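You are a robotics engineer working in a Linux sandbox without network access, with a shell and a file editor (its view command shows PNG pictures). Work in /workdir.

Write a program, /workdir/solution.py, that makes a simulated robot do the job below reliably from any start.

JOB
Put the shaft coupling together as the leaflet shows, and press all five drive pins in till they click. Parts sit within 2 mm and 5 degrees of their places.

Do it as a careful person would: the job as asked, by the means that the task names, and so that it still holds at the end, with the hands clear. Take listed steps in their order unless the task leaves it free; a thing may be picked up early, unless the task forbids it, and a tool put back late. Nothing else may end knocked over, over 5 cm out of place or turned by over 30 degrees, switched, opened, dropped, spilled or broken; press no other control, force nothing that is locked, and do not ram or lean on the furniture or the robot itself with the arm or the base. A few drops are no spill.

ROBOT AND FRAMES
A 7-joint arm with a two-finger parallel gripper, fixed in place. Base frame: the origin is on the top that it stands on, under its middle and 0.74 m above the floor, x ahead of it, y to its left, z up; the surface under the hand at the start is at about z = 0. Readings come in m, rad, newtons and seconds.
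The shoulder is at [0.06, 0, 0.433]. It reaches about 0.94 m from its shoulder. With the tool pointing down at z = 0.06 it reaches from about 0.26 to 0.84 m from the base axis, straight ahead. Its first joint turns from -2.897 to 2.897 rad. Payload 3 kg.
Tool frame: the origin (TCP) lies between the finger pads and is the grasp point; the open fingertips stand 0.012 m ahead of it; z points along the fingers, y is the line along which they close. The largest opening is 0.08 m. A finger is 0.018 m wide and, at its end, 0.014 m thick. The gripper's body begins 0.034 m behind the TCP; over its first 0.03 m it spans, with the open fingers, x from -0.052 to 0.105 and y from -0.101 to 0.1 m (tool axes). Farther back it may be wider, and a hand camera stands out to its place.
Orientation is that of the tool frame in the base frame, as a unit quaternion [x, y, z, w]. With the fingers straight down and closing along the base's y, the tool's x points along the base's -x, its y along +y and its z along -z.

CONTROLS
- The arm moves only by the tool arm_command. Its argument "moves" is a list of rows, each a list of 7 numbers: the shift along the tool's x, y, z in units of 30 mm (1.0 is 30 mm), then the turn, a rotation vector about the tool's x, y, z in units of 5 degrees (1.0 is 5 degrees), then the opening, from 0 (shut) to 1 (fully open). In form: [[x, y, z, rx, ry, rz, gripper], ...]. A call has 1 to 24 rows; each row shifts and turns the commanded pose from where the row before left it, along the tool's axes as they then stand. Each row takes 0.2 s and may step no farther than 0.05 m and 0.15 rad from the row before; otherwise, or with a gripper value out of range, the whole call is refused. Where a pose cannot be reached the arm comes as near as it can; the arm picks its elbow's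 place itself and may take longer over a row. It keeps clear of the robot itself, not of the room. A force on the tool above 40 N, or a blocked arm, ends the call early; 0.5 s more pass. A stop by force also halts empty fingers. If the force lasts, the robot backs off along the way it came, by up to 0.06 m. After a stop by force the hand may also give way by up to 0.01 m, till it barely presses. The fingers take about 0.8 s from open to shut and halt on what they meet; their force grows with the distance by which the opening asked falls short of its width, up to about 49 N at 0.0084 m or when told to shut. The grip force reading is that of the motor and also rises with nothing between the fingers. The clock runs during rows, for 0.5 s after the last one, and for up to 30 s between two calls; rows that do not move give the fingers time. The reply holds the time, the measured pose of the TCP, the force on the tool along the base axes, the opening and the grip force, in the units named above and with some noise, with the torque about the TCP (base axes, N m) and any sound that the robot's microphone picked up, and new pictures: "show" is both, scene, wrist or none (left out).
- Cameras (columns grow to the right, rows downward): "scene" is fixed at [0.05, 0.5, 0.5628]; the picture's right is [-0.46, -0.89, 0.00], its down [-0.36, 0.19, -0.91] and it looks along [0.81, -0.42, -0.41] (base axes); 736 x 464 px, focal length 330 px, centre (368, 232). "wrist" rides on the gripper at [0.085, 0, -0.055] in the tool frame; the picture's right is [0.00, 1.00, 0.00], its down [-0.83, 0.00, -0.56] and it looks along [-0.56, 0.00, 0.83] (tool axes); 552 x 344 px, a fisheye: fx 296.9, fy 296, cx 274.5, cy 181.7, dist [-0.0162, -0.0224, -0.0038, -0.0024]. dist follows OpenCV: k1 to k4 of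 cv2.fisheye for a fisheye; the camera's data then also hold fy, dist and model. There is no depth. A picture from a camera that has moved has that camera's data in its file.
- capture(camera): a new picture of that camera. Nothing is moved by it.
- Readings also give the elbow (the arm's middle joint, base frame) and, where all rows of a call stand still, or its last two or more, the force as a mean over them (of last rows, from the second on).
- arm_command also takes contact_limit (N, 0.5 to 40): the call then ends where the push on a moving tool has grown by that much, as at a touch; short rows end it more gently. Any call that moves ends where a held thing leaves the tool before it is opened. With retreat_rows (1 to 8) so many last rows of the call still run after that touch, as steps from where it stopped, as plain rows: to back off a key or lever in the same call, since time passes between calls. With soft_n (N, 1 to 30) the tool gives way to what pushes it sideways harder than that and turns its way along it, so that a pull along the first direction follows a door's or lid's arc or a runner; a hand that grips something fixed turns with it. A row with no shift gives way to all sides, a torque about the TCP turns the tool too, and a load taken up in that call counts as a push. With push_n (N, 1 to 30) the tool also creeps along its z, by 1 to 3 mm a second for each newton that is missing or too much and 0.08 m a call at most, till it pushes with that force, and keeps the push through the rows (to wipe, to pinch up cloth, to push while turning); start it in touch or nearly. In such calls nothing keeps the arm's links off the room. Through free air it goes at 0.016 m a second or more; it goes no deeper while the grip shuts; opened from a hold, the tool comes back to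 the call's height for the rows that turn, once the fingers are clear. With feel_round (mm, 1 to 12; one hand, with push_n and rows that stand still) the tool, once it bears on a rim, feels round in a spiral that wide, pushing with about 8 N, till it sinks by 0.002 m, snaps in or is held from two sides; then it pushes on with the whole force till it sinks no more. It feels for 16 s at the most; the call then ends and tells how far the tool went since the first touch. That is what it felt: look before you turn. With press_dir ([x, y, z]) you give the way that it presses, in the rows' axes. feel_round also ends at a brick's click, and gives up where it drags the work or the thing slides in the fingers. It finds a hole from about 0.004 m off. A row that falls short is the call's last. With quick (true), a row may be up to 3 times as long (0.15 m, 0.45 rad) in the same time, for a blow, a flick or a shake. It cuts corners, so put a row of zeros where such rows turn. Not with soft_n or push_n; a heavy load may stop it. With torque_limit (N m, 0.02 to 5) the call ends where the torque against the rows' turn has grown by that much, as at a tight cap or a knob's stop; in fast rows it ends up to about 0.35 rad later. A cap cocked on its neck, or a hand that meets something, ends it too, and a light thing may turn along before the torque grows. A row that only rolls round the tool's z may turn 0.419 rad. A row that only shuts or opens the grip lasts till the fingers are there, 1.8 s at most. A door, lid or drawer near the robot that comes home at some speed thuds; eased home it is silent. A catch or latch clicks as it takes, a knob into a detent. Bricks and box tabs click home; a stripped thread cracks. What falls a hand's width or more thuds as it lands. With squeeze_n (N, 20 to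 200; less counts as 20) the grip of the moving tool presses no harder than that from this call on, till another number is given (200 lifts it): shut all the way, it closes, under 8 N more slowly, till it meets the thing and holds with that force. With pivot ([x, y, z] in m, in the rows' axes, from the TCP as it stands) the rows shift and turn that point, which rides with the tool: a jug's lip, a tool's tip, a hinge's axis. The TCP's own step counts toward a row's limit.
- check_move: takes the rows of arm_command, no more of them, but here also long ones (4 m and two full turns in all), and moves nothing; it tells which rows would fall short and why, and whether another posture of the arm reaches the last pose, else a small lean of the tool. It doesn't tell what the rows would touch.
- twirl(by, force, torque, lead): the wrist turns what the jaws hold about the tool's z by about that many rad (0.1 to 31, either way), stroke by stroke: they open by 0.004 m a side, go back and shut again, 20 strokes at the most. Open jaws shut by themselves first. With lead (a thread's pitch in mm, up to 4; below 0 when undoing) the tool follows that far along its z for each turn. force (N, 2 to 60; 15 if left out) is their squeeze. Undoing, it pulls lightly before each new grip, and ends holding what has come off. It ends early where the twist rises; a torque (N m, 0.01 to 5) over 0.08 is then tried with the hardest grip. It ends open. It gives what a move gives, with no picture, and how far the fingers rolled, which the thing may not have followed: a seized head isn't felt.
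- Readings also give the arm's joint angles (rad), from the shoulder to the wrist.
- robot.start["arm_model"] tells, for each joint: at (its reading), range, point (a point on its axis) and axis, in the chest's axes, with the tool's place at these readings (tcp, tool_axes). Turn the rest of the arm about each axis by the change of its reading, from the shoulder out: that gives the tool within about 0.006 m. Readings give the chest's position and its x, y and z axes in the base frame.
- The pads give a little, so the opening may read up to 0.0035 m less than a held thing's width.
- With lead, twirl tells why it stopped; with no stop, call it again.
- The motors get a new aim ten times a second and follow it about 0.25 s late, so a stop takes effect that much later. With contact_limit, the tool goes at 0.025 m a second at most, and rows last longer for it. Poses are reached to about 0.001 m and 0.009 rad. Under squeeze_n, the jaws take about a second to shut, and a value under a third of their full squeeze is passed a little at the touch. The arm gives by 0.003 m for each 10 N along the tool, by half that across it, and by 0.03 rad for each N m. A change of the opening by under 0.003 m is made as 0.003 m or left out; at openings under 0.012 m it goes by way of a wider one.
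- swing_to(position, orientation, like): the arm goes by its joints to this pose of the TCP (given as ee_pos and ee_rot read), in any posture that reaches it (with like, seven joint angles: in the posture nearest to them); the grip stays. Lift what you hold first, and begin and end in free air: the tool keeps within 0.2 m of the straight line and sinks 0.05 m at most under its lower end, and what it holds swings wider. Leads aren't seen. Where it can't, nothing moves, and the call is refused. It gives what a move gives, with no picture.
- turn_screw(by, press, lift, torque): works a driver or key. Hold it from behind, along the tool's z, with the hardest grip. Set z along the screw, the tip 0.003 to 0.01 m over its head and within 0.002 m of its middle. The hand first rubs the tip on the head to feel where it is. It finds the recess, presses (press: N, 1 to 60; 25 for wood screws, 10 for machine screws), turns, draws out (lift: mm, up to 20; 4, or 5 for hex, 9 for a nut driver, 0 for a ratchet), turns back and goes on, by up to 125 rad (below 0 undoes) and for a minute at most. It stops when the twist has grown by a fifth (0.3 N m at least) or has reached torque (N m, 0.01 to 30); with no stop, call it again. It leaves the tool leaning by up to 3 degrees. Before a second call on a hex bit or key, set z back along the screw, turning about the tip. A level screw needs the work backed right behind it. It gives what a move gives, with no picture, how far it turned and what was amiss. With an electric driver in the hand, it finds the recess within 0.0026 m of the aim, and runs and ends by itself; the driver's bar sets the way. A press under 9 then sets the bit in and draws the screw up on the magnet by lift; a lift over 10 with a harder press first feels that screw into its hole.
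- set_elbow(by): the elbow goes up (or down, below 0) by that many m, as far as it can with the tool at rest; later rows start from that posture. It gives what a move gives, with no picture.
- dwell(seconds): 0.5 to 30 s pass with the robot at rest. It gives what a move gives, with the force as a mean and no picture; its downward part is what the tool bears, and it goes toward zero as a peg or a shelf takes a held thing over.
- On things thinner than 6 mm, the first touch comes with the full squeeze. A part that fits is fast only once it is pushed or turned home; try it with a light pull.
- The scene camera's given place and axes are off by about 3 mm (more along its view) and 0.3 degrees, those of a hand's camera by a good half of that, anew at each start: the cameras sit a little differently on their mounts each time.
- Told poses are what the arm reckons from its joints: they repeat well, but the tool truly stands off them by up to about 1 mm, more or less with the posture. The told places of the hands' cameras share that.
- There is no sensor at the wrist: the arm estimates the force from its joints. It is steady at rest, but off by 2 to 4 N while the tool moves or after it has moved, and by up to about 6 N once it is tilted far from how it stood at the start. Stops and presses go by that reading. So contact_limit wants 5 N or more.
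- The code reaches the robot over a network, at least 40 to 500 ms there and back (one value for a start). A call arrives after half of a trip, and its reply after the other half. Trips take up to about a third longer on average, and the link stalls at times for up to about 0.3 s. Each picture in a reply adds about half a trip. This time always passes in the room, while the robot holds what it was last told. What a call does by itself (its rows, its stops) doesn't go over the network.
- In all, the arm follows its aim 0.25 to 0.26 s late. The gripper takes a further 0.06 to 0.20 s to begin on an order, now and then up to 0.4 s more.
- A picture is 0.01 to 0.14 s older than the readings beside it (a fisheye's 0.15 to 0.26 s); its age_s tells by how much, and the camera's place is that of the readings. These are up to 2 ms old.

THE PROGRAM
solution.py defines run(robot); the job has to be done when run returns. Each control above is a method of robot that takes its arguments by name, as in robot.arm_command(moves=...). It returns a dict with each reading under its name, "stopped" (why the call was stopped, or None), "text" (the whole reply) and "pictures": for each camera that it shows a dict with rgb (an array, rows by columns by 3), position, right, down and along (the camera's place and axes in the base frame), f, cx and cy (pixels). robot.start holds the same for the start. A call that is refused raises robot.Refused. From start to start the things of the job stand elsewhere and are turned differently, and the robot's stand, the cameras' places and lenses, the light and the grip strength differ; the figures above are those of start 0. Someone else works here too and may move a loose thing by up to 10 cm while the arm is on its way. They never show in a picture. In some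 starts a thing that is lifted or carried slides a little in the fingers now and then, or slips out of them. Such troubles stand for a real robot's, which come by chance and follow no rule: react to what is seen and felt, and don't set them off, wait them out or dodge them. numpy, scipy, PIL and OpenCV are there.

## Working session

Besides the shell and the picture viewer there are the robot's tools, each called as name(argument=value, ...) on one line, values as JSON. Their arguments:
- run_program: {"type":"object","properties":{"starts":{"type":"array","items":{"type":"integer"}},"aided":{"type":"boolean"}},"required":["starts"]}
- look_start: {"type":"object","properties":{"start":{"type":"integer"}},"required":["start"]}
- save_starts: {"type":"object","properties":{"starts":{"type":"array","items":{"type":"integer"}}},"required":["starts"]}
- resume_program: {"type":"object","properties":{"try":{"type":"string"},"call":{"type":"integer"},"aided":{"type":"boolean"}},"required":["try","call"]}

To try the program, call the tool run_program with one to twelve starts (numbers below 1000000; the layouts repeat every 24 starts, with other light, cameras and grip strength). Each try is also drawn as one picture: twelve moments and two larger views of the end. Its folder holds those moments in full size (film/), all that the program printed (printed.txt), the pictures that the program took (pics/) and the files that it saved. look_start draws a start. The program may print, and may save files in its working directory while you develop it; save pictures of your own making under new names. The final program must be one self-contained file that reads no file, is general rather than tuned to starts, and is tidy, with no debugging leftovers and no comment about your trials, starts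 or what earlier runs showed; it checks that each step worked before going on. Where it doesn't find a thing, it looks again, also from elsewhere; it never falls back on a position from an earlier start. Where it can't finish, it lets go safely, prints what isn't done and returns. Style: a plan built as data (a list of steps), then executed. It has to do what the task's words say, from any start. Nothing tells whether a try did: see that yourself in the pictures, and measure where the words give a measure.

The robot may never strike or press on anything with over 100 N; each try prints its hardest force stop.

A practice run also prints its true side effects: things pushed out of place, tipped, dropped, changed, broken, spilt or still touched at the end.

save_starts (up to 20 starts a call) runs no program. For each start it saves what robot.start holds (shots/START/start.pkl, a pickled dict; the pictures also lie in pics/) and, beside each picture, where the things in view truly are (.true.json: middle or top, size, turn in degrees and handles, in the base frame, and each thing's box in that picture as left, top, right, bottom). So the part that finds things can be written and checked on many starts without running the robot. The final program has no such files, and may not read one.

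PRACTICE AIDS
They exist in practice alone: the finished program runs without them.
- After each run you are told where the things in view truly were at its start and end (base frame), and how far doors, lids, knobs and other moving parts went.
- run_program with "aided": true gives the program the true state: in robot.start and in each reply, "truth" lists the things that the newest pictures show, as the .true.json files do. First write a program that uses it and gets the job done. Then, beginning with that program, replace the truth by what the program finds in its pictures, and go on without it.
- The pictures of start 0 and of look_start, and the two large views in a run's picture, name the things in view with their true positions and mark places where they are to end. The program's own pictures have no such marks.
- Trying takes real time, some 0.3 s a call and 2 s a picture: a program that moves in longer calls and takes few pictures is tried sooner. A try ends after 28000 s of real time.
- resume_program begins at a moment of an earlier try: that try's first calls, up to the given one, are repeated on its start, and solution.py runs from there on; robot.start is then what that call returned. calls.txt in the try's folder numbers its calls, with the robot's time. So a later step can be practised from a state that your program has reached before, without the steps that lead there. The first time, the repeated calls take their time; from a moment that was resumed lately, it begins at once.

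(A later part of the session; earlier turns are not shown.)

```bash
cd /workdir; wc -l src/*.py; cat build.sh; cat src/60_plan.py
```

```text
   243 src/10_shapes.py
   102 src/20_view.py
   128 src/30_fit.py
   277 src/40_find.py
   159 src/50_arm.py
   499 src/60_plan.py
   662 src/70_job.py
  2070 total
#!/bin/sh
# ./build.sh [dev]  -> solution.py (dev: with tracing to trace.txt / log.pkl in the try's folder)
cd /workdir && cat src/*.py > solution.py && if [ "$1" = dev ]; then cat dev/debug.py >> solution.py; fi && python -m py_compile solution.py && rm -rf __pycache__


# ---------------------------------------------------------------------------------------------
# The map of the bench, and the room that the arm has on it
# ---------------------------------------------------------------------------------------------

def spheres(centres, radius):
    centres = np.reshape(centres, (-1, 3))
    return np.column_stack([centres, np.full(len(centres), radius)])


def finger_spheres(opening):
    finger = np.vstack([lattice([-0.009, 0, 0.009], [0.0, 0.007, 0.014], [0.012, 0.001]),
                        lattice([-0.011, 0.011], [0.002, 0.014, 0.026], [-0.011, -0.024])]) + [0, opening / 2, 0]
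    return spheres(np.vstack([finger, finger * [1, -1, 1]]), 0.0015)


HAND_SPHERES = np.vstack([
    spheres(lattice([-0.009, 0.009], np.linspace(-0.091, 0.091, 13), [-0.043]), 0.012),     # the gripper's body
    spheres(lattice([0], np.linspace(-0.080, 0.080, 9), [-0.064]), 0.027),
    spheres(lattice([0], np.linspace(-0.076, 0.076, 7), [-0.088]), 0.032),
    spheres(lattice([-0.043], [-0.008, 0.008], [-0.049, -0.067]), 0.0145),                  # the box on its back
    spheres([[0.040, 0, -0.084], [0.060, 0, -0.074]], 0.014), spheres([0.090, 0, -0.060], 0.023),   # the camera
    spheres(lattice([0], [-0.058, 0.058], [-0.128]), 0.045), spheres([0, 0, -0.125], 0.052),        # the wrist
    spheres(lattice([0], [0], [-0.17, -0.22]), 0.06)])
ROBOT_BODY = [(shift(), STAND),
              (shift(0.06), Shape(drums=[(0.085, 0.1, 0.3, None), (0.13, 0.3, 0.5, None)])),
              (shift(-0.16, 0.19), Shape(drums=[(0.03, 0.0, 0.7, None)]))]


def overhang(*excesses):
    """Signed distance to a block, from the amounts by which points exceed it in perpendicular directions."""
    return np.sqrt(sum(np.maximum(e, 0) ** 2 for e in excesses)) + np.minimum(np.maximum.reduce(excesses), 0)


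def distance_to(shape, points):
    x, y, z = np.moveaxis(points, -1, 0)
    aside = np.hypot(x, y)
    parts = [overhang(aside - radius, np.maximum(z0 - z, z - z1)) for radius, z0, z1, _ in shape.drums]
    parts += [overhang(*np.moveaxis(np.maximum(low - points, points - high), -1, 0)) for low, high in shape.boxes]
    return np.minimum.reduce(parts)


def distance_to_leaflet(points):
    x, y, z = np.moveaxis(points, -1, 0)
    front, back = np.arctan2(LEAFLET_RUN, LEAFLET_HEIGHT), np.arctan2(LEAFLET_DEPTH - LEAFLET_RUN, LEAFLET_HEIGHT)
    section = np.maximum.reduce([z * np.sin(front) - x * np.cos(front), z - LEAFLET_HEIGHT,
                                 z * np.sin(back) + (x - LEAFLET_DEPTH) * np.cos(back)])
    return overhang(section, np.abs(y) - LEAFLET_HALF_WIDTH) - 0.003


@dataclass
class Bench:
    """What is known to be on the bench."""
    things: list = field(default_factory=list)
    leaflet: np.ndarray = None      # its pose
    posts: np.ndarray = field(default_factory=lambda: np.zeros((0, 3)))     # stand-ins for anything else
    inland: np.ndarray = None       # map of the distance from the bench's edge

    def all(self, kind):
        return [thing for thing in self.things if thing.kind == kind]

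    def but(self, thing):
        return [other for other in self.things if other is not thing]

    def plus(self, thing):
        """The bench as it would be with one more thing."""
        return replace(self, things=self.things + [thing])

    def riders(self, thing):
        """The thing and all that it carries."""
        return [thing] + [rider for other in self.things if other.host is thing for rider in self.riders(other)]

    def relocate(self, thing, pose):
        """Note a thing's new pose; what it rests on and what it carries have moved with it."""
        motion = pose @ inverse(thing.pose)
        while thing.host is not None:
            thing = thing.host
        for rider in self.riders(thing):
            rider.pose = motion @ rider.pose

    def distance(self, points, skip=None):
        """From each point to the nearest thing other than the bench top; exact up to 0.15."""
        flat = points.reshape(-1, 3)
        nearest = np.full(len(flat), 0.15)
        for pose, shape in ROBOT_BODY:
            nearest = np.minimum(nearest, distance_to(shape, flat - pose[:3, 3]))
        if self.leaflet is not None:
            nearest = np.minimum(nearest, distance_to_leaflet(apply(inverse(self.leaflet), flat)))
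        for thing in self.but(skip):
            near = np.abs(flat - thing.middle).max(1) < (0.29 if thing.kind == "block" else 0.21)
            local = apply(inverse(thing.pose), flat[near])
            nearest[near] = np.minimum(nearest[near], distance_to(thing.shape, local))
        for x, y, height in self.posts:
            near = (np.abs(flat[:, 0] - x) < 0.16) & (np.abs(flat[:, 1] - y) < 0.16)
            aside = np.hypot(flat[near, 0] - x, flat[near, 1] - y)
            nearest[near] = np.minimum(nearest[near], overhang(aside - 0.015, flat[near, 2] - height))
        return nearest.reshape(points.shape[:-1])

    def room(self, tools, body, skip=None):
        """For each tool pose, how far a body of spheres that rides on it stays off things and off the bench top."""
        centres = apply(tools, body[..., :3])
        return (self.distance(centres, skip) - body[..., 3]).min(-1), (centres[..., 2] - body[..., 3]).min(-1)

    def free_spots(self, near, count):
        """Roomy places (x, y) in easy reach, those near the given point first."""
        places = np.vstack([ring(radius, 0.01, 72, centre=(0.06, 0)) for radius in np.arange(0.40, 0.67, 0.04)])
        places = places[(map_lookup(self.inland, places[:, :2]) > 0.10) & (np.abs(heading(places) - 0.4) < 1.4)]
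        room = self.distance(places)
        merit = np.where(room > 0.05, np.minimum(room, 0.13) - 0.08 * np.linalg.norm(places - near, axis=1), -np.inf)
        chosen = []
        while len(chosen) < count and merit.max(initial=-np.inf) > -np.inf:
            chosen.append(places[merit.argmax()])
            merit[np.linalg.norm(places - chosen[-1], axis=1) < 0.09] = -np.inf
        return [place[:2] for place in chosen]


# ---------------------------------------------------------------------------------------------
# Planning grips, postures and ways
# ---------------------------------------------------------------------------------------------

@dataclass
class Handling:
    count: int
    width: float            # between the pads
    finger_z: float         # lowest point of the fingers above a standing part's origin
    grip_z: float           # where along its axis a lying part is gripped
    short: float = 0.0025   # how far short of its way in it may be let go, if it binds
    aside: float = 0.0      # how far the held part is kept to the side so that the camera sees past it


HANDLING = {
    "bush": Handling(5, 0.022, 0.011, 0.022),
    "plug": Handling(1, 0.028, 0.025, 0.040, short=0.012),
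    "alloy": Handling(1, 0.046, 0.021, 0.0, short=0.007, aside=0.05),
    "pin": Handling(5, 0.018, 0.030, 0.0375),
}
FREE_LIFT = 0.014   # straight up from the bench or the mouth of a hole
HUB_LIFT = 0.032    # the same beside the alloy half's hub
HOVER = 0.045       # and from there back along the tool
SKIM = 0.0018       # between the fingers and the bench, when they grip low
DRAG = 0.05         # how far a thing is dragged to get it into the open
SHOVE, SHOVE_OPENING = 0.04, 0.03   # how far the coupling is pushed to get it off a thing, and the jaws for that
PIN_LOOSE, PIN_HOME = 0.0020, -0.0195    # height of a pin's tip in the alloy half's frame
TILTS = np.array([0, 15, -15, 30, -25, 45]) * DEG
RARE_TILTS = np.array([7, -7, 20, -20, 25, -30, 37]) * DEG
PLAYS = [(0.0, 0.010), (0.7, 0.005), (0.8, 0.020)]     # cost, and by how much the open jaws are wider than the thing
SPINS = turn(2, np.arange(0, 360, 10) * DEG)


@dataclass(eq=False)
class Slot:
    """A place for a part: a hole or spigot of a host, or a spot on the bench."""
    local: np.ndarray   # the part's pose there, in the host's frame
    host: Thing = None
    hole: int = None
    depth: float = 0.0  # the way from the mouth to the seat
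    lift: float = FREE_LIFT     # and from the mouth straight up, till the part is clear of the host

    @property
    def pose(self):
        return self.local if self.host is None else self.host.pose @ self.local

    @property
    def lying(self):
        return self.local[2, 2] < 0.7


@dataclass
class Stance:
    """A tool pose to work at, reached by way of a hovering pose and one straight above it."""
    work: np.ndarray
    lift: float
    joints: np.ndarray  # when hovering
    cost: float
    index: int          # among the poses that were rated

    @property
    def hover(self):
        return hovering(self.work, self.lift)


@dataclass
class Grip:
    pose: np.ndarray    # of the tool, in the thing's frame
    width: float        # of the thing between the pads
    play: float = 0.010  # by which the open jaws are wider than that

    @property
    def opening(self):
        return self.width + self.play


@dataclass
class Transfer:
    thing: Thing
    grip: Grip
    pick: Stance
    slot: Slot
    spin: np.ndarray    # of the thing about its axis, in the slot
    place: Stance
    cost: float


def hovering(work, lift, aside=0.0):
    return shift(z=lift) @ work @ shift(-aside, 0, -HOVER)


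def entry(slot, grip):
    """How far the part can be led into the slot before the fingers come too near to the host."""
    return np.clip(apply(grip.pose, finger_spheres(0.02)[:, :3])[:, 2].min() - 0.0025, 0.0, slot.depth)


def release_pose(slot, spin, grip):
    return shift(z=slot.depth - entry(slot, grip)) @ slot.pose @ spin @ grip.pose


def load_spheres(thing, grip):
    return spheres(apply(inverse(grip.pose), thing.shape.skin()), 0.002)


def lying_grip(thing, station, yaw, tilt, aside=0.0, roll=0.0):
    """The tool's pose in a lying thing's frame, over a station on its axis, with the fingers just off the bench."""
    x, y = (thing.pose[i, 3] + station * thing.pose[i, 2] for i in (0, 1))
    height = thing.floor + SKIM + finger_drop(tilt) + 0.024 * np.abs(roll)
    return inverse(thing.pose) @ spot(x, y, thing.yaw + yaw, height) @ shift(aside) @ turn(0, roll) @ pointing(tilt)


def standing_grips(thing):
    """Grips with which the thing can be stood up, as (cost, grip)."""
    handling = HANDLING[thing.kind]
    if thing.lying:
        return [(cost, Grip(lying_grip(thing, handling.grip_z, np.pi, tilt * DEG), handling.width))
                for cost, tilt in ((0.0, 45), (0.5, 35))]
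    holds = [(0.0, 0.0, TILTS), (2.0, 0.0, RARE_TILTS), (2.8, 0.003, np.append(TILTS, RARE_TILTS))]
    play = min(0.010 + 0.045 * np.hypot(*thing.pose[:2, 2]), FULL_OPENING - handling.width)    # more if it leans
    return [(cost + lean_cost(tilt),
             Grip(shift(z=handling.finger_z + higher + finger_drop(tilt)) @ pointing(tilt), handling.width, play))
            for cost, higher, tilts in holds for tilt in tilts]


def shifting_holds(thing):
    """Families of grips that only take a lying thing out of a tight corner, as (width, costs, tool poses).

    They go across the thing or onto its ends; where they are askew, the closing jaws turn it straight.
    """
    def either_way(values):
        return np.union1d(values, np.negative(values))

    shape, handling = thing.shape, HANDLING[thing.kind]
    across = [(0.0, handling.width, [min(handling.grip_z, shape.length - 0.005)], 0.0, [0.0], [0, 8])]
    if thing.kind == "pin":
        across.append((0.3, 2 * shape.drums[0][0], [0.019, 0.008], 0.0, [0.0], [0, 8]))
    ends = [(0.4, shape.length, [shape.length / 2], np.pi / 2, [0.0, 0.004, 0.0075], [0])] * (thing.kind != "plug")
    for holds, extra, skews, tilt_step in ((across + ends, 0.0, [0, 12], 7.5), (ends, 1.2, [0, 6, 12], 2.5),
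                                           (across, 1.2, [6, 20, 30, 40], 7.5)):
        for cost, width, stations, yaw, asides, rolls in holds:
            station, aside, roll, skew, flip, tilt = np.array(list(product(
                stations, either_way(asides), either_way(rolls) * DEG, either_way(skews) * DEG, (0.0, np.pi),
                np.arange(-22.5, 46, tilt_step) * DEG))).T
            yield (width, cost + extra + lean_cost(tilt) + 50 * np.abs(aside) + 5 * np.abs(roll) + 3 * np.abs(skew),
                   lying_grip(thing, station, yaw + flip + skew, tilt, aside, roll))


def lean_cost(tilt):
    return np.maximum(1.2 * tilt, -1.8 * tilt)


class Planner:
    def __init__(self, bench, arm):
        self.bench, self.arm, self.kinematics = bench, arm, Kinematics(arm.robot.start)
        self.barred = []    # tool poses that the robot turned out not to reach
        self.refused = []   # swings that it wouldn't make, as pairs of postures

    def forearm_room(self, joints):
        _, points, axes = self.kinematics.forward(joints)
        wrist, elbow = points[:, 5], points[:, 3]
        along = [wrist + share * (elbow - wrist) for share in np.linspace(0, 1, 5)]
        centres = np.stack([centre + side * 0.045 * axes[:, 5] for centre in along for side in (-1, 1)], 1)
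        return np.minimum(self.bench.distance(centres), centres[..., 2]).min(1) - 0.07

    def postures(self, works, hovers):
        """The best posture at each hovering pose from which the work pose is in reach, and its cost."""
        guesses, goals = self.kinematics.guesses(works)
        low, reached = self.kinematics.solve(goals, guesses, relax=24)
        high, cost = low.copy(), np.full(len(low), np.inf)
        if reached.any():
            high[reached], followed = self.kinematics.solve(np.repeat(hovers, 5, 0)[reached], low[reached])
            both = np.stack([low[reached], high[reached]])
            room = self.forearm_room(both.reshape(-1, 7)).reshape(2, -1).min(0)
            strain = (3 * np.maximum(0.45 - self.kinematics.slack(both), 0).sum(-1) + 0.7 * np.abs(both[..., 2])
                      + 0.2 * np.abs(both[..., 4]) + 3 * np.maximum(1.0 - both[..., 3], 0)).max(0)
            smooth = followed & (np.abs(both[0] - both[1]).max(1) < 0.7) & (both[..., 3].min(0) > 0.45)
            cost[reached] = np.where(smooth & (room > 0), strain + ramp(room, 0.04, 0.0), np.inf)
        best = cost.reshape(-1, 5).argmin(1) + 5 * np.arange(len(works))
        return high[best], cost[best]

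    def stances(self, works, lift, opening, skip=None, load=None, aside=0.0, extra=0.0):
        """Those of the work poses that can be reached without touching anything, the best first."""
        lifted = shift(z=lift) @ works
        fingers = self.bench.room(np.stack([works, lifted]), finger_spheres(opening), skip)[0].min(0)
        clear = fingers > -0.001
        for pose in self.barred:
            distance, angle = gap(works, pose)
            clear &= (distance > 0.01) | (angle > 12 * DEG)
        kept = np.flatnonzero(clear)
        cost = (extra + 1.5 * ramp(fingers, 0.007, -0.001) ** 2)[kept]
        path = np.stack([works, lifted, hovering(works, lift)] + [hovering(works, lift, aside)] * (aside > 0))[:, kept]
        hand, height = (room.min(0) for room in self.bench.room(path, HAND_SPHERES, skip))
        cost += 1.5 * ramp(hand, 0.03, 0.0) + 4 * ramp(hand, 0.003, -0.003)
        cost[(hand < -0.003) | (height < 0.002)] = np.inf
        if load is not None:
            slant = np.concatenate([np.linspace(path[1], end, 8) for end in path[2:]])
            room = self.bench.room(slant, load, skip)[0]
            cost[room.min(0) < np.clip(room[0] - 0.001, -0.003, 0.002)] = np.inf
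        ranked = np.argsort(cost)[:min((cost < np.inf).sum(), 720)]
        for first in range(0, len(ranked), 120):
            batch = ranked[first:first + 120]
            joints, strain = self.postures(path[0, batch], path[2, batch])
            stances = [Stance(works[index], lift, posture, total, index)
                       for index, posture, total in zip(kept[batch], joints, cost[batch] + strain) if total < np.inf]
            if stances:
                return sorted(stances, key=lambda stance: stance.cost)
        return []

    def shifting_grips(self, thing):
        """The few best grips for taking a lying thing to another spot, as (cost, grip)."""
        rated = []
        for (width, costs, poses), (extra, play) in product(shifting_holds(thing), PLAYS):
            if not rated or min(option[0] for option in rated) > extra + costs.min() + 0.4:
                straddles = distance_to(thing.shape, apply(poses, finger_spheres(width + play)[:, :3])).min(1) > 0.0005
                costs, poses = costs[straddles] + extra, poses[straddles]
                stances = self.stances(thing.pose @ poses, FREE_LIFT, width + play, thing, extra=costs)
                rated += [(s.cost, costs[s.index], Grip(poses[s.index], width, play)) for s in stances[:3]]
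        return [option[1:] for option in sorted(rated, key=lambda option: option[0])[:3]]

    def picks(self, thing, grip):
        """Stances for taking the thing with this grip, from any side if it stands."""
        works = thing.pose @ (SPINS[:1] if thing.lying else SPINS) @ grip.pose
        lift, extra = thing.slot.depth + thing.slot.lift if thing.slot else FREE_LIFT, 0.0
        if thing.kind == "alloy" and thing.floor:   # the fingers come down past its leaning hub
            way = inverse(thing.pose) @ shift(z=np.linspace(0, 0.024, 5))[:, None] @ works
            room = distance_to(thing.shape, apply(way, finger_spheres(grip.opening)[:, :3])).min((0, 2))
            lift, extra = FREE_LIFT + SPIGOT, np.where(room > 0.002, 0.0, np.inf)
        return self.stances(works, lift, grip.opening, thing, load_spheres(thing, grip), extra=extra)

    def awkwardness(self, thing):
        """The least cost of lifting the thing from where it is."""
        def least(grips):
            return min((style + pick.cost for style, grip in grips for pick in self.picks(thing, grip)), default=np.inf)

        plain = least(standing_grips(thing))
        return min(plain, least(self.shifting_grips(thing))) if thing.lying and plain > 3.0 else plain

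    def drag(self, thing):
        """How to drag a thing out of a corner or into reach: (stance in the open, pose to grip at, opening)."""
        skin, rated = apply(thing.pose, thing.shape.skin()), []
        body, heights = skin, [SKIM] + [HANDLING[thing.kind].finger_z] * (not thing.lying and not thing.on_its_head)
        if thing.kind == "alloy":   # by its hub
            body, heights = apply(thing.pose, Shape(thing.shape.drums[1:]).skin()), heights[1:]
        tilt, short, height = lattice(np.array([45, 37, 30, 15]) * DEG, [0.0, 0.005, 0.009, 0.012], heights).T
        for length, yaw in product((DRAG, DRAG / 2), np.arange(0, 360, 10) * DEG):
            frame = spot(*thing.middle[:2], yaw, thing.floor)
            opening = min(2 * np.abs(apply(inverse(frame), body)[:, 1]).max() + 0.008, FULL_OPENING)
            back = short + np.linspace(0, length, 5)[:, None]
            way = frame @ shift(-back, 0, height + finger_drop(tilt)) @ pointing(tilt)
            room = self.bench.room(way, np.vstack([finger_spheres(opening), HAND_SPHERES]), thing)[0].min(0)
            freed = self.bench.distance(skin - length * frame[:3, 0], thing).min()
            if freed > 0.005 and room.max() > 0:
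                costs = (60 * (short - length) + 20 * opening + 2 * ramp(room, 0.005, 0.0) + 2 * ramp(freed, 0.04, 0.0)
                         + self.postures(way[0], way[-1])[1])
                stances = self.stances(way[-1], FREE_LIFT, opening, thing, extra=np.where(room > 0, costs, np.inf))
                rated += [(stance, way[0, stance.index], opening) for stance in stances[:1]]
        if not rated:
            raise Setback(f"no way to get hold of the {thing.kind}")
        return min(rated, key=lambda option: option[0].cost)

    def shove(self, steel, thing):
        """How to push the coupling by its rim off a thing under its flange: (stance, last pose, displacement)."""
        riders, rated = self.bench.riders(steel), []
        rest = replace(self.bench, things=[other for other in self.bench.things if other not in riders])
        tilt, body = np.array([10, 20, 30, 40]) * DEG, np.vstack([finger_spheres(SHOVE_OPENING), HAND_SPHERES])
        for swerve in np.array([0, 20, -20, 40, -40, 60, -60]) * DEG:
            frame = spot(*steel.pose[:2, 3], heading(steel.middle - thing.middle) + swerve)
            step = shift(*SHOVE * frame[:3, 0])
            touching = frame @ shift(-0.064 - 0.008 * np.sin(tilt), 0, 0.029 + finger_drop(tilt)) @ pointing(tilt)
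            skin = apply(step @ steel.pose, steel.shape.skin())
            if rest.distance(skin, thing).min() < 0.005 or map_lookup(rest.inland, skin[:, :2]).min() < 0.02:
                continue
            ends = step @ touching
            extra = np.where(rest.room(ends, body)[0] > 0.002, self.postures(ends, touching)[1], np.inf)
            stances = self.stances(shift(*-0.012 * frame[:3, 0]) @ touching, 0.04, SHOVE_OPENING, extra=extra)
            later = replace(rest, things=rest.things + [replace(rider, pose=step @ rider.pose) for rider in riders])
            rated += [(stance.cost + min(Planner(later, self.arm).awkwardness(thing), 20.0) + 2 * abs(swerve),
                       stance, ends[stance.index], step) for stance in stances[:1]]
            if rated and rated[-1][0] < 5.0:
                break
        if not rated:
            raise Setback(f"no way to push the coupling off the {thing.kind}")
        return min(rated, key=lambda option: option[0])[1:]

    def places(self, thing, grip, slots):
        """Stances for setting the thing, so gripped, into slots of one kind, as (stance, slot, spin)."""
        if not slots:
            return []
        options, way_in = list(product(slots, SPINS[:1] if slots[0].lying else SPINS)), entry(slots[0], grip)
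        works = shift(z=slots[0].depth - way_in) @ np.array([slot.pose @ spin for slot, spin in options]) @ grip.pose
        stances = self.stances(works, way_in + slots[0].lift, grip.opening, thing, load_spheres(thing, grip),
                               HANDLING[thing.kind].aside if slots[0].host else 0.0)
        return [(stance, *options[stance.index]) for stance in stances]

    def transfer(self, things, slots):
        """The best way to take one of the things straight to one of the slots, or None."""
        best, known = None, {}
        grips = [(style, thing, grip) for thing in things if slots
                 for style, grip in (self.shifting_grips(thing) if slots[0].lying else standing_grips(thing))]
        for style, thing, grip in sorted(grips, key=lambda option: option[0]):
            picks = self.picks(thing, grip) if best is None or style + 0.5 < best.cost else []
            key = np.round(grip.pose, 3).tobytes()
            if picks and key not in known:
                known[key] = self.places(thing, grip, slots)[:48]
            for pick, (place, slot, spin) in product(picks, known.get(key, [])):
                if thing.kind == "alloy" and slot.host and place.index != pick.index:
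                    continue    # keyed: it has to arrive turned as the slot is
                cost = (style + pick.cost + place.cost + 0.03 * np.abs(pick.joints - self.arm.joints).sum()
                        + 0.08 * np.abs(place.joints - pick.joints).sum())
                if best is None or cost < best.cost:
                    side = SPINS[pick.index]
                    best = Transfer(thing, replace(grip, pose=side @ grip.pose), pick, slot, spin @ inverse(side),
                                    place, cost)
        return best

    def bench_slots(self, thing, rest):
        """Free spots on the bench for the thing, in this pose of rest."""
        yaws = np.arange(12 if rest[2, 2] < 0.99 else 1) * 30 * DEG
        spots = [spot(x, y, yaw) for x, y in self.bench.free_spots(thing.middle, 5) for yaw in yaws]
        poses = np.reshape(spots, (-1, 4, 4)) @ rest
        roomy = self.bench.distance(apply(poses, thing.shape.skin()), thing).min(-1) > 0.025
        return [Slot(pose) for pose in poses[roomy]]

    def stopovers(self, thing, lying):
        """Spots on the bench from which the thing is easy to take on."""
        slots = self.bench_slots(thing, laid_down(thing.kind) if lying else np.eye(4))
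        if lying and slots:
            grip = standing_grips(Thing(thing.kind, slots[0].pose))[0][1]
            picks = self.stances(np.array([slot.pose for slot in slots]) @ grip.pose, FREE_LIFT, grip.opening, thing)
            return [slots[pick.index] for pick in picks if pick.cost < picks[0].cost + 0.6]
        return slots

    def next_transfer(self, things, goals, halfway=()):
        """Straight to a goal if that can be done with ease; else to a better place to go on from."""
        options = [(0.0, self.transfer(things, goals))]

        def best():
            rated = [(extra + option.cost, option) for extra, option in options if option is not None]
            return min(rated, key=lambda pair: pair[0], default=(np.inf, None))

        if best()[0] > 3.0:
            options.append((2.0, self.transfer([thing for thing in things if thing.lying], list(halfway))))
        for thing, lying in product(things, (False, True)):
            cost, option = best()
            wanted = thing.lying if lying else thing.kind != "pin"
            if wanted and cost > 3.5 and (option is None or option.pick.cost > 1.2):
                options.append((2.5, self.transfer([thing], self.stopovers(thing, lying))))
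        return best()[1]

    def way_is_clear(self, start, end, load, skip, margin):
        """Whether a swing keeps the margin; near ends that have less room than that, it has to gain room."""
        if any(np.abs(swing - [start, end]).max() < 0.1 for swing in self.refused):
            return False
        joints = np.linspace(start, end, int(np.abs(end - start).max() / 0.04) + 3)
        tools = self.kinematics.forward(joints)[0]
        body = np.vstack([finger_spheres(self.arm.opening), HAND_SPHERES] + ([] if load is None else [load]))
        room = np.minimum.reduce([*self.bench.room(tools, body, skip), self.forearm_room(joints)])
        gone = np.append(0, np.cumsum(gap(tools[1:], tools[:-1])[0]))
        near_ends = np.minimum(room[0] + 0.1 * gone, room[-1] + 0.1 * (gone[-1] - gone)) - 0.003
        return bool((room >= np.minimum(near_ends, margin)).all())

    def way(self, end, load=None, skip=None):
        """Postures that lead from the present one to the end, as low as the things on the bench allow."""
        def raised(joints, margin):
            tool = self.kinematics.forward(joints[None])[0][0]
            outward = np.append(tool[:2, 3] - self.kinematics.points[0, :2], 0)
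            inward = outward * np.clip(0.52 / np.linalg.norm(outward) - 1, -0.2, 0.8)
            offsets = np.array([rise * UP + pull * inward for rise in (0.06, 0.13, 0.21, 0.30) for pull in (0, 1)])
            vias, reached = self.kinematics.solve(shift(*offsets.T) @ tool, np.tile(joints, (len(offsets), 1)), 6)
            costs = np.linalg.norm(offsets, axis=1) + np.where(reached, 0.1, 0.5)
            return [(0.0, [])] + [(cost, [via]) for cost, via in zip(costs, vias)
                                  if self.way_is_clear(joints, via, load, skip, margin)]

        start = self.arm.joints
        for margin in (0.025, 0.012, 0.003):
            if self.way_is_clear(start, end, load, skip, margin):
                return [end]
            pairs = product(raised(start, margin), raised(end, margin))
            for (_, out), (_, back) in sorted(pairs, key=lambda pair: pair[0][0] + pair[1][0])[1:]:
                if self.way_is_clear((out or [start])[0], (back or [end])[0], load, skip, margin):
                    return out + back + [end]
        raise Impasse("no clear way there")
```

```bash
cd /workdir; sed -n 1,330p src/70_job.py
```

```text
# ---------------------------------------------------------------------------------------------
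# The job
# ---------------------------------------------------------------------------------------------

SURVEY_HEIGHT = 0.33
SURVEY_ROUNDS = [   # azimuth (degrees), reach and lean (degrees); the second round only if something is missing
    [(-40, 0.62, 24), (0, 0.62, 24), (40, 0.62, 24), (80, 0.62, 24), (90, 0.32, 34), (30, 0.32, 34), (-30, 0.32, 34)],
    [(-85, 0.40, 24), (-70, 0.66, 10), (-20, 0.68, 5), (20, 0.68, 5), (60, 0.68, 5), (110, 0.66, 10), (125, 0.42, 24)],
]
LOOKS = [   # for close views: cost, distance from the TCP to the thing, lean (degrees)
    (0.0, 0.085, 0), (0.6, 0.085, 17), (1.2, 0.085, 34), (0.5, 0.085, -15),
    (2.0, 0.125, 0), (2.4, 0.125, 25), (2.8, 0.125, 45), (3.2, 0.125, -30),
]
LOW_LOOKS = np.array([  # tool poses for seeing under the flange, the best first
    shift(reach, 0, height) @ pointing(lean * DEG)
    for reach, height, lean in [(0.11, 0.065, -20), (0.11, 0.060, -8), (0.14, 0.080, -12), (0.11, 0.060, 2)]])
PROBES = [  # sideways offsets to try, per look at the hole
    np.vstack([np.zeros((1, 3)), ring(0.0014, 0, 4)]),
    np.vstack([np.zeros((1, 3)), ring(0.0020, 0, 4, 45 * DEG), ring(0.0030, 0, 4)]),
]
TOUCH_N, INSERT_N, NUDGE_N, SHOVE_N, PRESS_N = 12, 10, 18, 32, 37
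FOUND, LIKELY, CERTAIN = 0.4, 0.6, 0.8  # shares of a thing's outline that show where they are expected
TOPPLING = shift(z=0.004) @ turn(1, 40 * DEG)   # how to let go of an upright pin so that it ends lying


class Job:
    def __init__(self, robot):
        self.arm, self.bench = Arm(robot), Bench()
        self.planner = Planner(self.bench, self.arm)
        self.wood, self.mount_error = None, np.zeros(6)
        self.steel = None
        self.held = self.grip = None
        self.pressed = []
        self.surveys, self.shots = 0, []

    @property
    def top(self):
        """The upper half of what is assembled so far."""
        return next((alloy for alloy in self.bench.all("alloy") if alloy.slot), self.steel)

    @property
    def due(self):
        """The kind of part whose turn it is."""
        return next(kind for kind in HANDLING if kind == "pin" or self.open_slots(kind))

    # --- Getting about -----------------------------------------------------------------------

    def swing_along(self, start, end, longest):
        """Swing in stretches short enough to stay on the way that was checked, and shorter if the robot refuses."""
        stops = np.linspace(start, end, int(np.abs(end - start).max() / longest) + 2)
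        for before, joints in zip(stops, stops[1:]):
            try:
                self.arm.swing(self.planner.kinematics.forward(joints[None])[0][0], joints)
            except Refusal:
                if longest < 0.5:
                    raise
                self.swing_along(before, joints, min(np.abs(joints - before).max() / 2.5, 0.4))

    def travel(self, end):
        load = None if self.held is None else load_spheres(self.held, self.grip)
        for _ in range(4):
            with suppress(Refusal):
                for via in self.planner.way(end, load, self.held):
                    self.swing_along(self.arm.joints, via, 1.1)
                return
            self.planner.refused.append(np.array([self.arm.joints, via]))
        raise Impasse("the robot finds no way there")

    def hover(self, stance):
        try:
            self.travel(stance.joints)
        except Impasse:
            self.planner.barred.append(stance.work)
            raise
        self.require_reached(stance, stance.hover, 0.006)

    def require_reached(self, stance, pose, tolerance):
        distance, angle = gap(self.arm.tool, pose)
        if distance > tolerance or angle > 4 * DEG:
            self.planner.barred.append(stance.work)
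            raise Setback(f"the arm stays {distance * 1000:.0f} mm short of a pose")

    def lower(self, pose, heights):
        """Come down on a pose in stages, each of which corrects the sideways error of the one before."""
        for height in heights:
            self.arm.glide(shift(z=height) @ pose, contact_limit=TOUCH_N)

    def withdraw(self, lift):
        start = self.arm.tool
        self.arm.glide(shift(z=lift) @ start, stride=0.008)
        self.arm.glide(hovering(start, lift))

    # --- Looking -----------------------------------------------------------------------------

    def view(self):
        picture = self.arm.picture()
        if self.held is not None:
            self.held.pose = self.arm.tool @ inverse(self.grip.pose)
        return View(picture, self.arm.tool, self.arm.opening, self.wood, self.mount_error)

    def survey(self):
        """Map the bench from high up, each time from slightly different places."""
        self.arm.set_jaws(FULL_OPENING)
        if not self.surveys:
            self.arm.glide(shift(z=max(SURVEY_HEIGHT + 0.01 - self.arm.tool[2, 3], 0)) @ self.arm.tool)
        swerve, thorough, self.shots = (0, 12, -12)[self.surveys % 3], self.surveys % 3 == 2, []
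        self.surveys += 1
        for stations in SURVEY_ROUNDS:
            for azimuth, reach, lean in stations:
                tool = (shift(0.06) @ turn(2, (azimuth + swerve) * DEG) @ spot(reach, 0, np.pi, SURVEY_HEIGHT)
                        @ pointing(lean * DEG))[None]
                joints, cost = self.planner.postures(tool, tool)
                if cost[0] < np.inf:
                    with suppress(Impasse):
                        self.travel(joints[0])
                        self.shots.append((self.arm.picture(), self.arm.tool, self.arm.opening))
            if not self.shots:
                raise Setback("no way up to look over the bench")
            self.wood = wood_colour([shot[0] for shot in self.shots])
            self.read_map()
            if self.steel and not thorough and not any(map(self.missing, HANDLING)):
                return
        if self.steel is None:
            raise Setback("the steel half isn't in sight")

    def missing(self, kind):
        return (HANDLING[kind].count if kind in HANDLING else 1) - len(self.bench.all(kind))

    def overview(self):
        return Search([View(*shot, self.wood, self.mount_error) for shot in self.shots])

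    def read_map(self):
        """Find everything anew in the pictures of the last survey, except what sits in the coupling."""
        bench, search = self.bench, self.overview()
        bench.inland = bench_map(search)
        bench.things = bench.riders(self.steel) if self.steel else []

        def on_bench(places):
            return map_lookup(bench.inland, places) > 0.02

        def find(pattern, most=1):
            # Dark patches on tall things can pass for pins.
            tall = bench.posts[(bench.posts[:, 2] > 0.1) & (pattern.kind == "pin"), :2]
            return search.find(pattern, most, lambda at: on_bench(at) & (cdist(at, tall) > 0.045).all(1))

        bench.leaflet = next(iter(find(PATTERNS["leaflet"])), None)
        if self.steel and self.due == "alloy" and self.missing("alloy"):    # it may have slipped from the fingers
            bench.things += [Thing("alloy", pose, floor=max(pose[2, 3], 0.001))
                             for pose in find_fallen_half(search, on_bench)]
        for pose in find(PATTERNS["steel"] if self.top is self.steel else PATTERNS["alloy"].raised(COLLAR_TOP)):
            if self.steel is None:
                self.steel = Thing("steel", shift(*pose[:2, 3]))
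                bench.things.append(self.steel)
            moved = (pose - self.steel.pose)[:2, 3]
            if np.linalg.norm(moved) > 0.007:
                bench.relocate(self.steel, shift(*moved) @ self.steel.pose)
        for thing in bench.things:
            search.blank(apply(thing.pose, thing.shape.skin()), 2)
        for name in ("alloy", "block", "plug", "bush", "pin", "lying plug", "lying bush"):
            kind = PATTERNS[name].kind
            bench.things += [Thing(kind, pose) for pose in find(PATTERNS[name], self.missing(kind))]
        bench.posts = np.zeros((0, 3))
        posts = clutter(search, bench.inland)
        bench.posts = posts[bench.distance(posts * [1, 1, 0] + 0.03 * UP) > 0.012]

    def search_on_top_of(self, stand, kind):
        """Look for parts of a kind that have landed on the coupling or the block."""
        level, search = stand.pose[2, 3] + stand.shape.holes[-1][2], self.overview()
        for thing in self.bench.all(kind):
            search.blank(apply(thing.pose, thing.shape.skin()))

        def over_stand(places):
            below = np.column_stack([places, np.full(len(places), level - 0.005)])
            return distance_to(stand.shape, apply(inverse(stand.pose), below)) < 0

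        for pattern in PATTERNS.values():
            if pattern.kind == kind:
                poses = search.find(pattern.raised(level), self.missing(kind), over_stand)
                self.bench.things += [Thing(kind, pose, floor=level) for pose in poses]

    def look_down_on(self, thing, count):
        """Close views of a thing from as many different sides."""
        self.arm.set_jaws(FULL_OPENING)
        height = max(rider.pose[2, 3] + rider.shape.length for rider in self.bench.riders(thing))
        top = shift(*thing.pose[:2, 3], height)
        rated = []
        for cost, back, tilt in LOOKS:
            works = top @ SPINS @ pointing(tilt * DEG) @ shift(z=HOVER - back)
            sight = apply(works @ shift(z=-HOVER), np.linspace([0.085, 0, -0.055], [0.02, 0, back - 0.035], 6))
            stances = self.planner.stances(works[self.bench.distance(sight).min(1) > 0.02], 0.0, FULL_OPENING)
            rated += [(stance.cost + cost, stance) for stance in stances]
        if not rated:
            raise Setback(f"no way to look at the {thing.kind}")
        views = []

        def rating(option):
            apart = min((gap(option[1].hover, view.tool)[1] for view in views), default=0.0)
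            return option[0] - 2 * min(apart, 1.9) + 0.03 * np.abs(option[1].joints - self.arm.joints).sum()

        for _ in range(count):
            self.hover(min(rated, key=rating)[1])
            views.append(self.view())
        return views

    def look_under(self):
        """Views from low down, all round the steel half."""
        self.arm.set_jaws(FULL_OPENING)
        body, views = np.vstack([finger_spheres(FULL_OPENING), HAND_SPHERES]), []
        for azimuth in np.arange(0, 360, 45) + 15 * (self.surveys % 3):
            tools = spot(*self.steel.pose[:2, 3], azimuth * DEG) @ LOW_LOOKS
            joints, cost = self.planner.postures(tools, tools)
            usable = (cost < 4.0) & (self.bench.room(tools, body)[0] > 0.015)
            if usable.any():
                with suppress(Impasse):
                    self.travel(joints[usable.argmax()])
                    views.append(self.view())
        return views

    def best_fit(self, thing, views, guesses, reach, twist):
        """The best (pose, support) from guesses that may be shifted by reach and turned by twist."""
        def refined(trial):
            spin = twist * (trial.lying or trial.kind in ("steel", "alloy", "block"))
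            sink, lean = (0.003, 8 * DEG) if thing.floor or trial.leaning else (0.0005, 0.0)
            return fit(trial, views, self.bench.but(thing), [reach / 2, reach / 2, sink, lean, lean, spin / 2],
                       search=[reach, reach, 0, 0, 0, spin])

        return max((refined(replace(thing, pose=guess)) for guess in guesses), key=lambda result: result[1])

    def fit_level(self, thing, views, reach, twist, guess=None):
        """The pose of a thing that rests as before, but may be shifted by reach and turned by twist."""
        pose, support = self.best_fit(thing, views, [thing.pose if guess is None else guess], reach, twist)
        if support < FOUND:
            raise Setback(f"the {thing.kind} isn't where it was")
        return pose

    def fit_half(self, half, views):
        """The pose of a coupling half whose turn isn't known, to a fifth of a turn."""
        return self.fit_level(half, views, 0.012, 8 * DEG, half.pose @ turn(2, bolt_circle_turn(half, views)))

    def turn_to_keyway(self, half, views):
        angle = keyway(half, views)
        if angle is None:
            raise Setback(f"the keyway of the {half.kind} half doesn't show clearly")
        half.pose = half.pose @ turn(2, angle)

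    def study_steel(self):
        """Measure the steel half from three sides, which also tells how the camera sits on its mount."""
        steel = self.steel
        views = self.look_down_on(steel, 3)
        steel.pose = self.fit_half(steel, views[:1])
        seen_at = np.concatenate([self.fit_level(steel, [view], 0.012, 3 * DEG)[:2, 3] for view in views])
        rows = np.vstack([np.hstack([np.eye(2), -view.tool[:2, :2]]) for view in views])
        x, y, *error = np.linalg.solve(rows.T @ rows + np.diag([0, 0, 0.05, 0.05]), rows.T @ seen_at)
        steel.pose = spot(x, y, steel.yaw)
        self.mount_error[:2] += error
        for view in views:
            view.remount(self.mount_error)
        steel.pose, support = fit(steel, views, self.bench.but(steel), [0.005, 0.005, 0, 0, 0, 2 * DEG],
                                  mount_error=self.mount_error)
        if support < FOUND:
            self.mount_error[:] = 0
            raise Setback("the pictures of the steel half don't agree")
        self.turn_to_keyway(steel, views)
        self.read_map()

    def spot_anew(self, thing, view):
        """Where a thing's colours show on the bench near its last known place; else that place."""
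        search = Search([view])
        for other in self.bench.but(thing):
            search.blank(apply(other.pose, other.shape.skin()))
        name = "lying " + thing.kind if thing.lying and thing.kind != "pin" else thing.kind
        finds = search.find(PATTERNS[name], 2, lambda at: np.linalg.norm(at - thing.middle[:2], axis=1) < 0.12)
        pose = min(finds, key=lambda pose: gap(pose, thing.pose)[0], default=thing.pose)
        return pose if thing.lying else spot(*pose[:2, 3], thing.yaw)

    def fit_loose(self, thing, view):
        """The pose of a loose thing, which may have been moved or rest in another way than was thought."""
        spotted = thing if thing.floor else replace(thing, pose=self.spot_anew(thing, view))
        guesses = [spotted.pose, thing.pose]
        if thing.lying:     # a half hidden part may have been found end for end
            guesses.append(nudge(spotted.pose, np.append(np.zeros(3), np.pi * UP), spotted.middle))
        pose, support = self.best_fit(thing, [view], guesses, 0.006, 8 * DEG)
        if support < CERTAIN:
            other = self.best_fit(thing, [view], guesses + spotted.rests(), 0.012, 10 * DEG)
            if other[1] > max(support + 0.1, LIKELY):
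                pose, support = other
        if support < (LIKELY if thing.floor else FOUND):
            raise Setback(f"the {thing.kind} isn't where it was")
        if thing.kind == "bush" and pose[:3, 2] @ (thing.pose[:3, 2] + 5 * UP) < 0:
            return pose @ shift(z=thing.shape.length) @ turn(0, np.pi)     # its ends are alike
        return pose

    def fit_seated(self, thing, view, needs=FOUND):
        """The pose of a thing that should be in its slot, where it may lean or stand proud."""
        lean = {"pin": 4, "alloy": 1}.get(thing.kind, 2) * DEG
        twist = 3 * DEG * (thing.kind == "alloy")
        pose, support = fit(thing, [view], self.bench.but(thing), [0.001, 0.001, 0.003, lean, lean, twist],
                            search=[0.002, 0.002, 0.008, 0, 0, twist])
        if support < needs or not shows_top(replace(thing, pose=pose), view):
            raise Setback(f"the {thing.kind} doesn't show in its place")
        return pose

    def locate(self, thing, view):
        thing.pose = self.fit_seated(thing, view) if thing.slot else self.fit_loose(thing, view)

    def measure_grip(self, view):
        """Allow for how the held part really sits between the pads, in case it has slid."""
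        thing, axes = self.held, view.tool[:3, :3]
        lean, twist = (2 if thing.kind == "pin" else 0.7) * DEG, 2 * DEG * (thing.kind == "alloy")
        steady = fit(thing, [view], [], [0.0007, 0.0008, 0.001, 0, lean, twist], axes, search=[0, 0.002, 0, 0, 0, 0])
        slid = fit(thing, [view], [], [0.003, 0.0008, 0.004, 0, 5 * DEG, twist], axes,
                   search=[0.008, 0.002, 0.008, 0, 15 * DEG, twist])
        thing.pose, support = slid if slid[1] > steady[1] + 0.25 else steady
        if support < FOUND:
            raise Setback(f"the {thing.kind} doesn't show between the fingers")
        self.grip.pose = inverse(thing.pose) @ view.tool

    # --- Handling ----------------------------------------------------------------------------

    def holding(self):
        return -0.004 < self.arm.opening - self.grip.width < 0.003

    def require_held(self):
        if not self.holding():
            raise Setback(f"the {self.held.kind} isn't between the fingers")

    def pick(self, transfer):
        """Pick the thing up; False if things turn out to lie otherwise, which calls for a new plan."""
```

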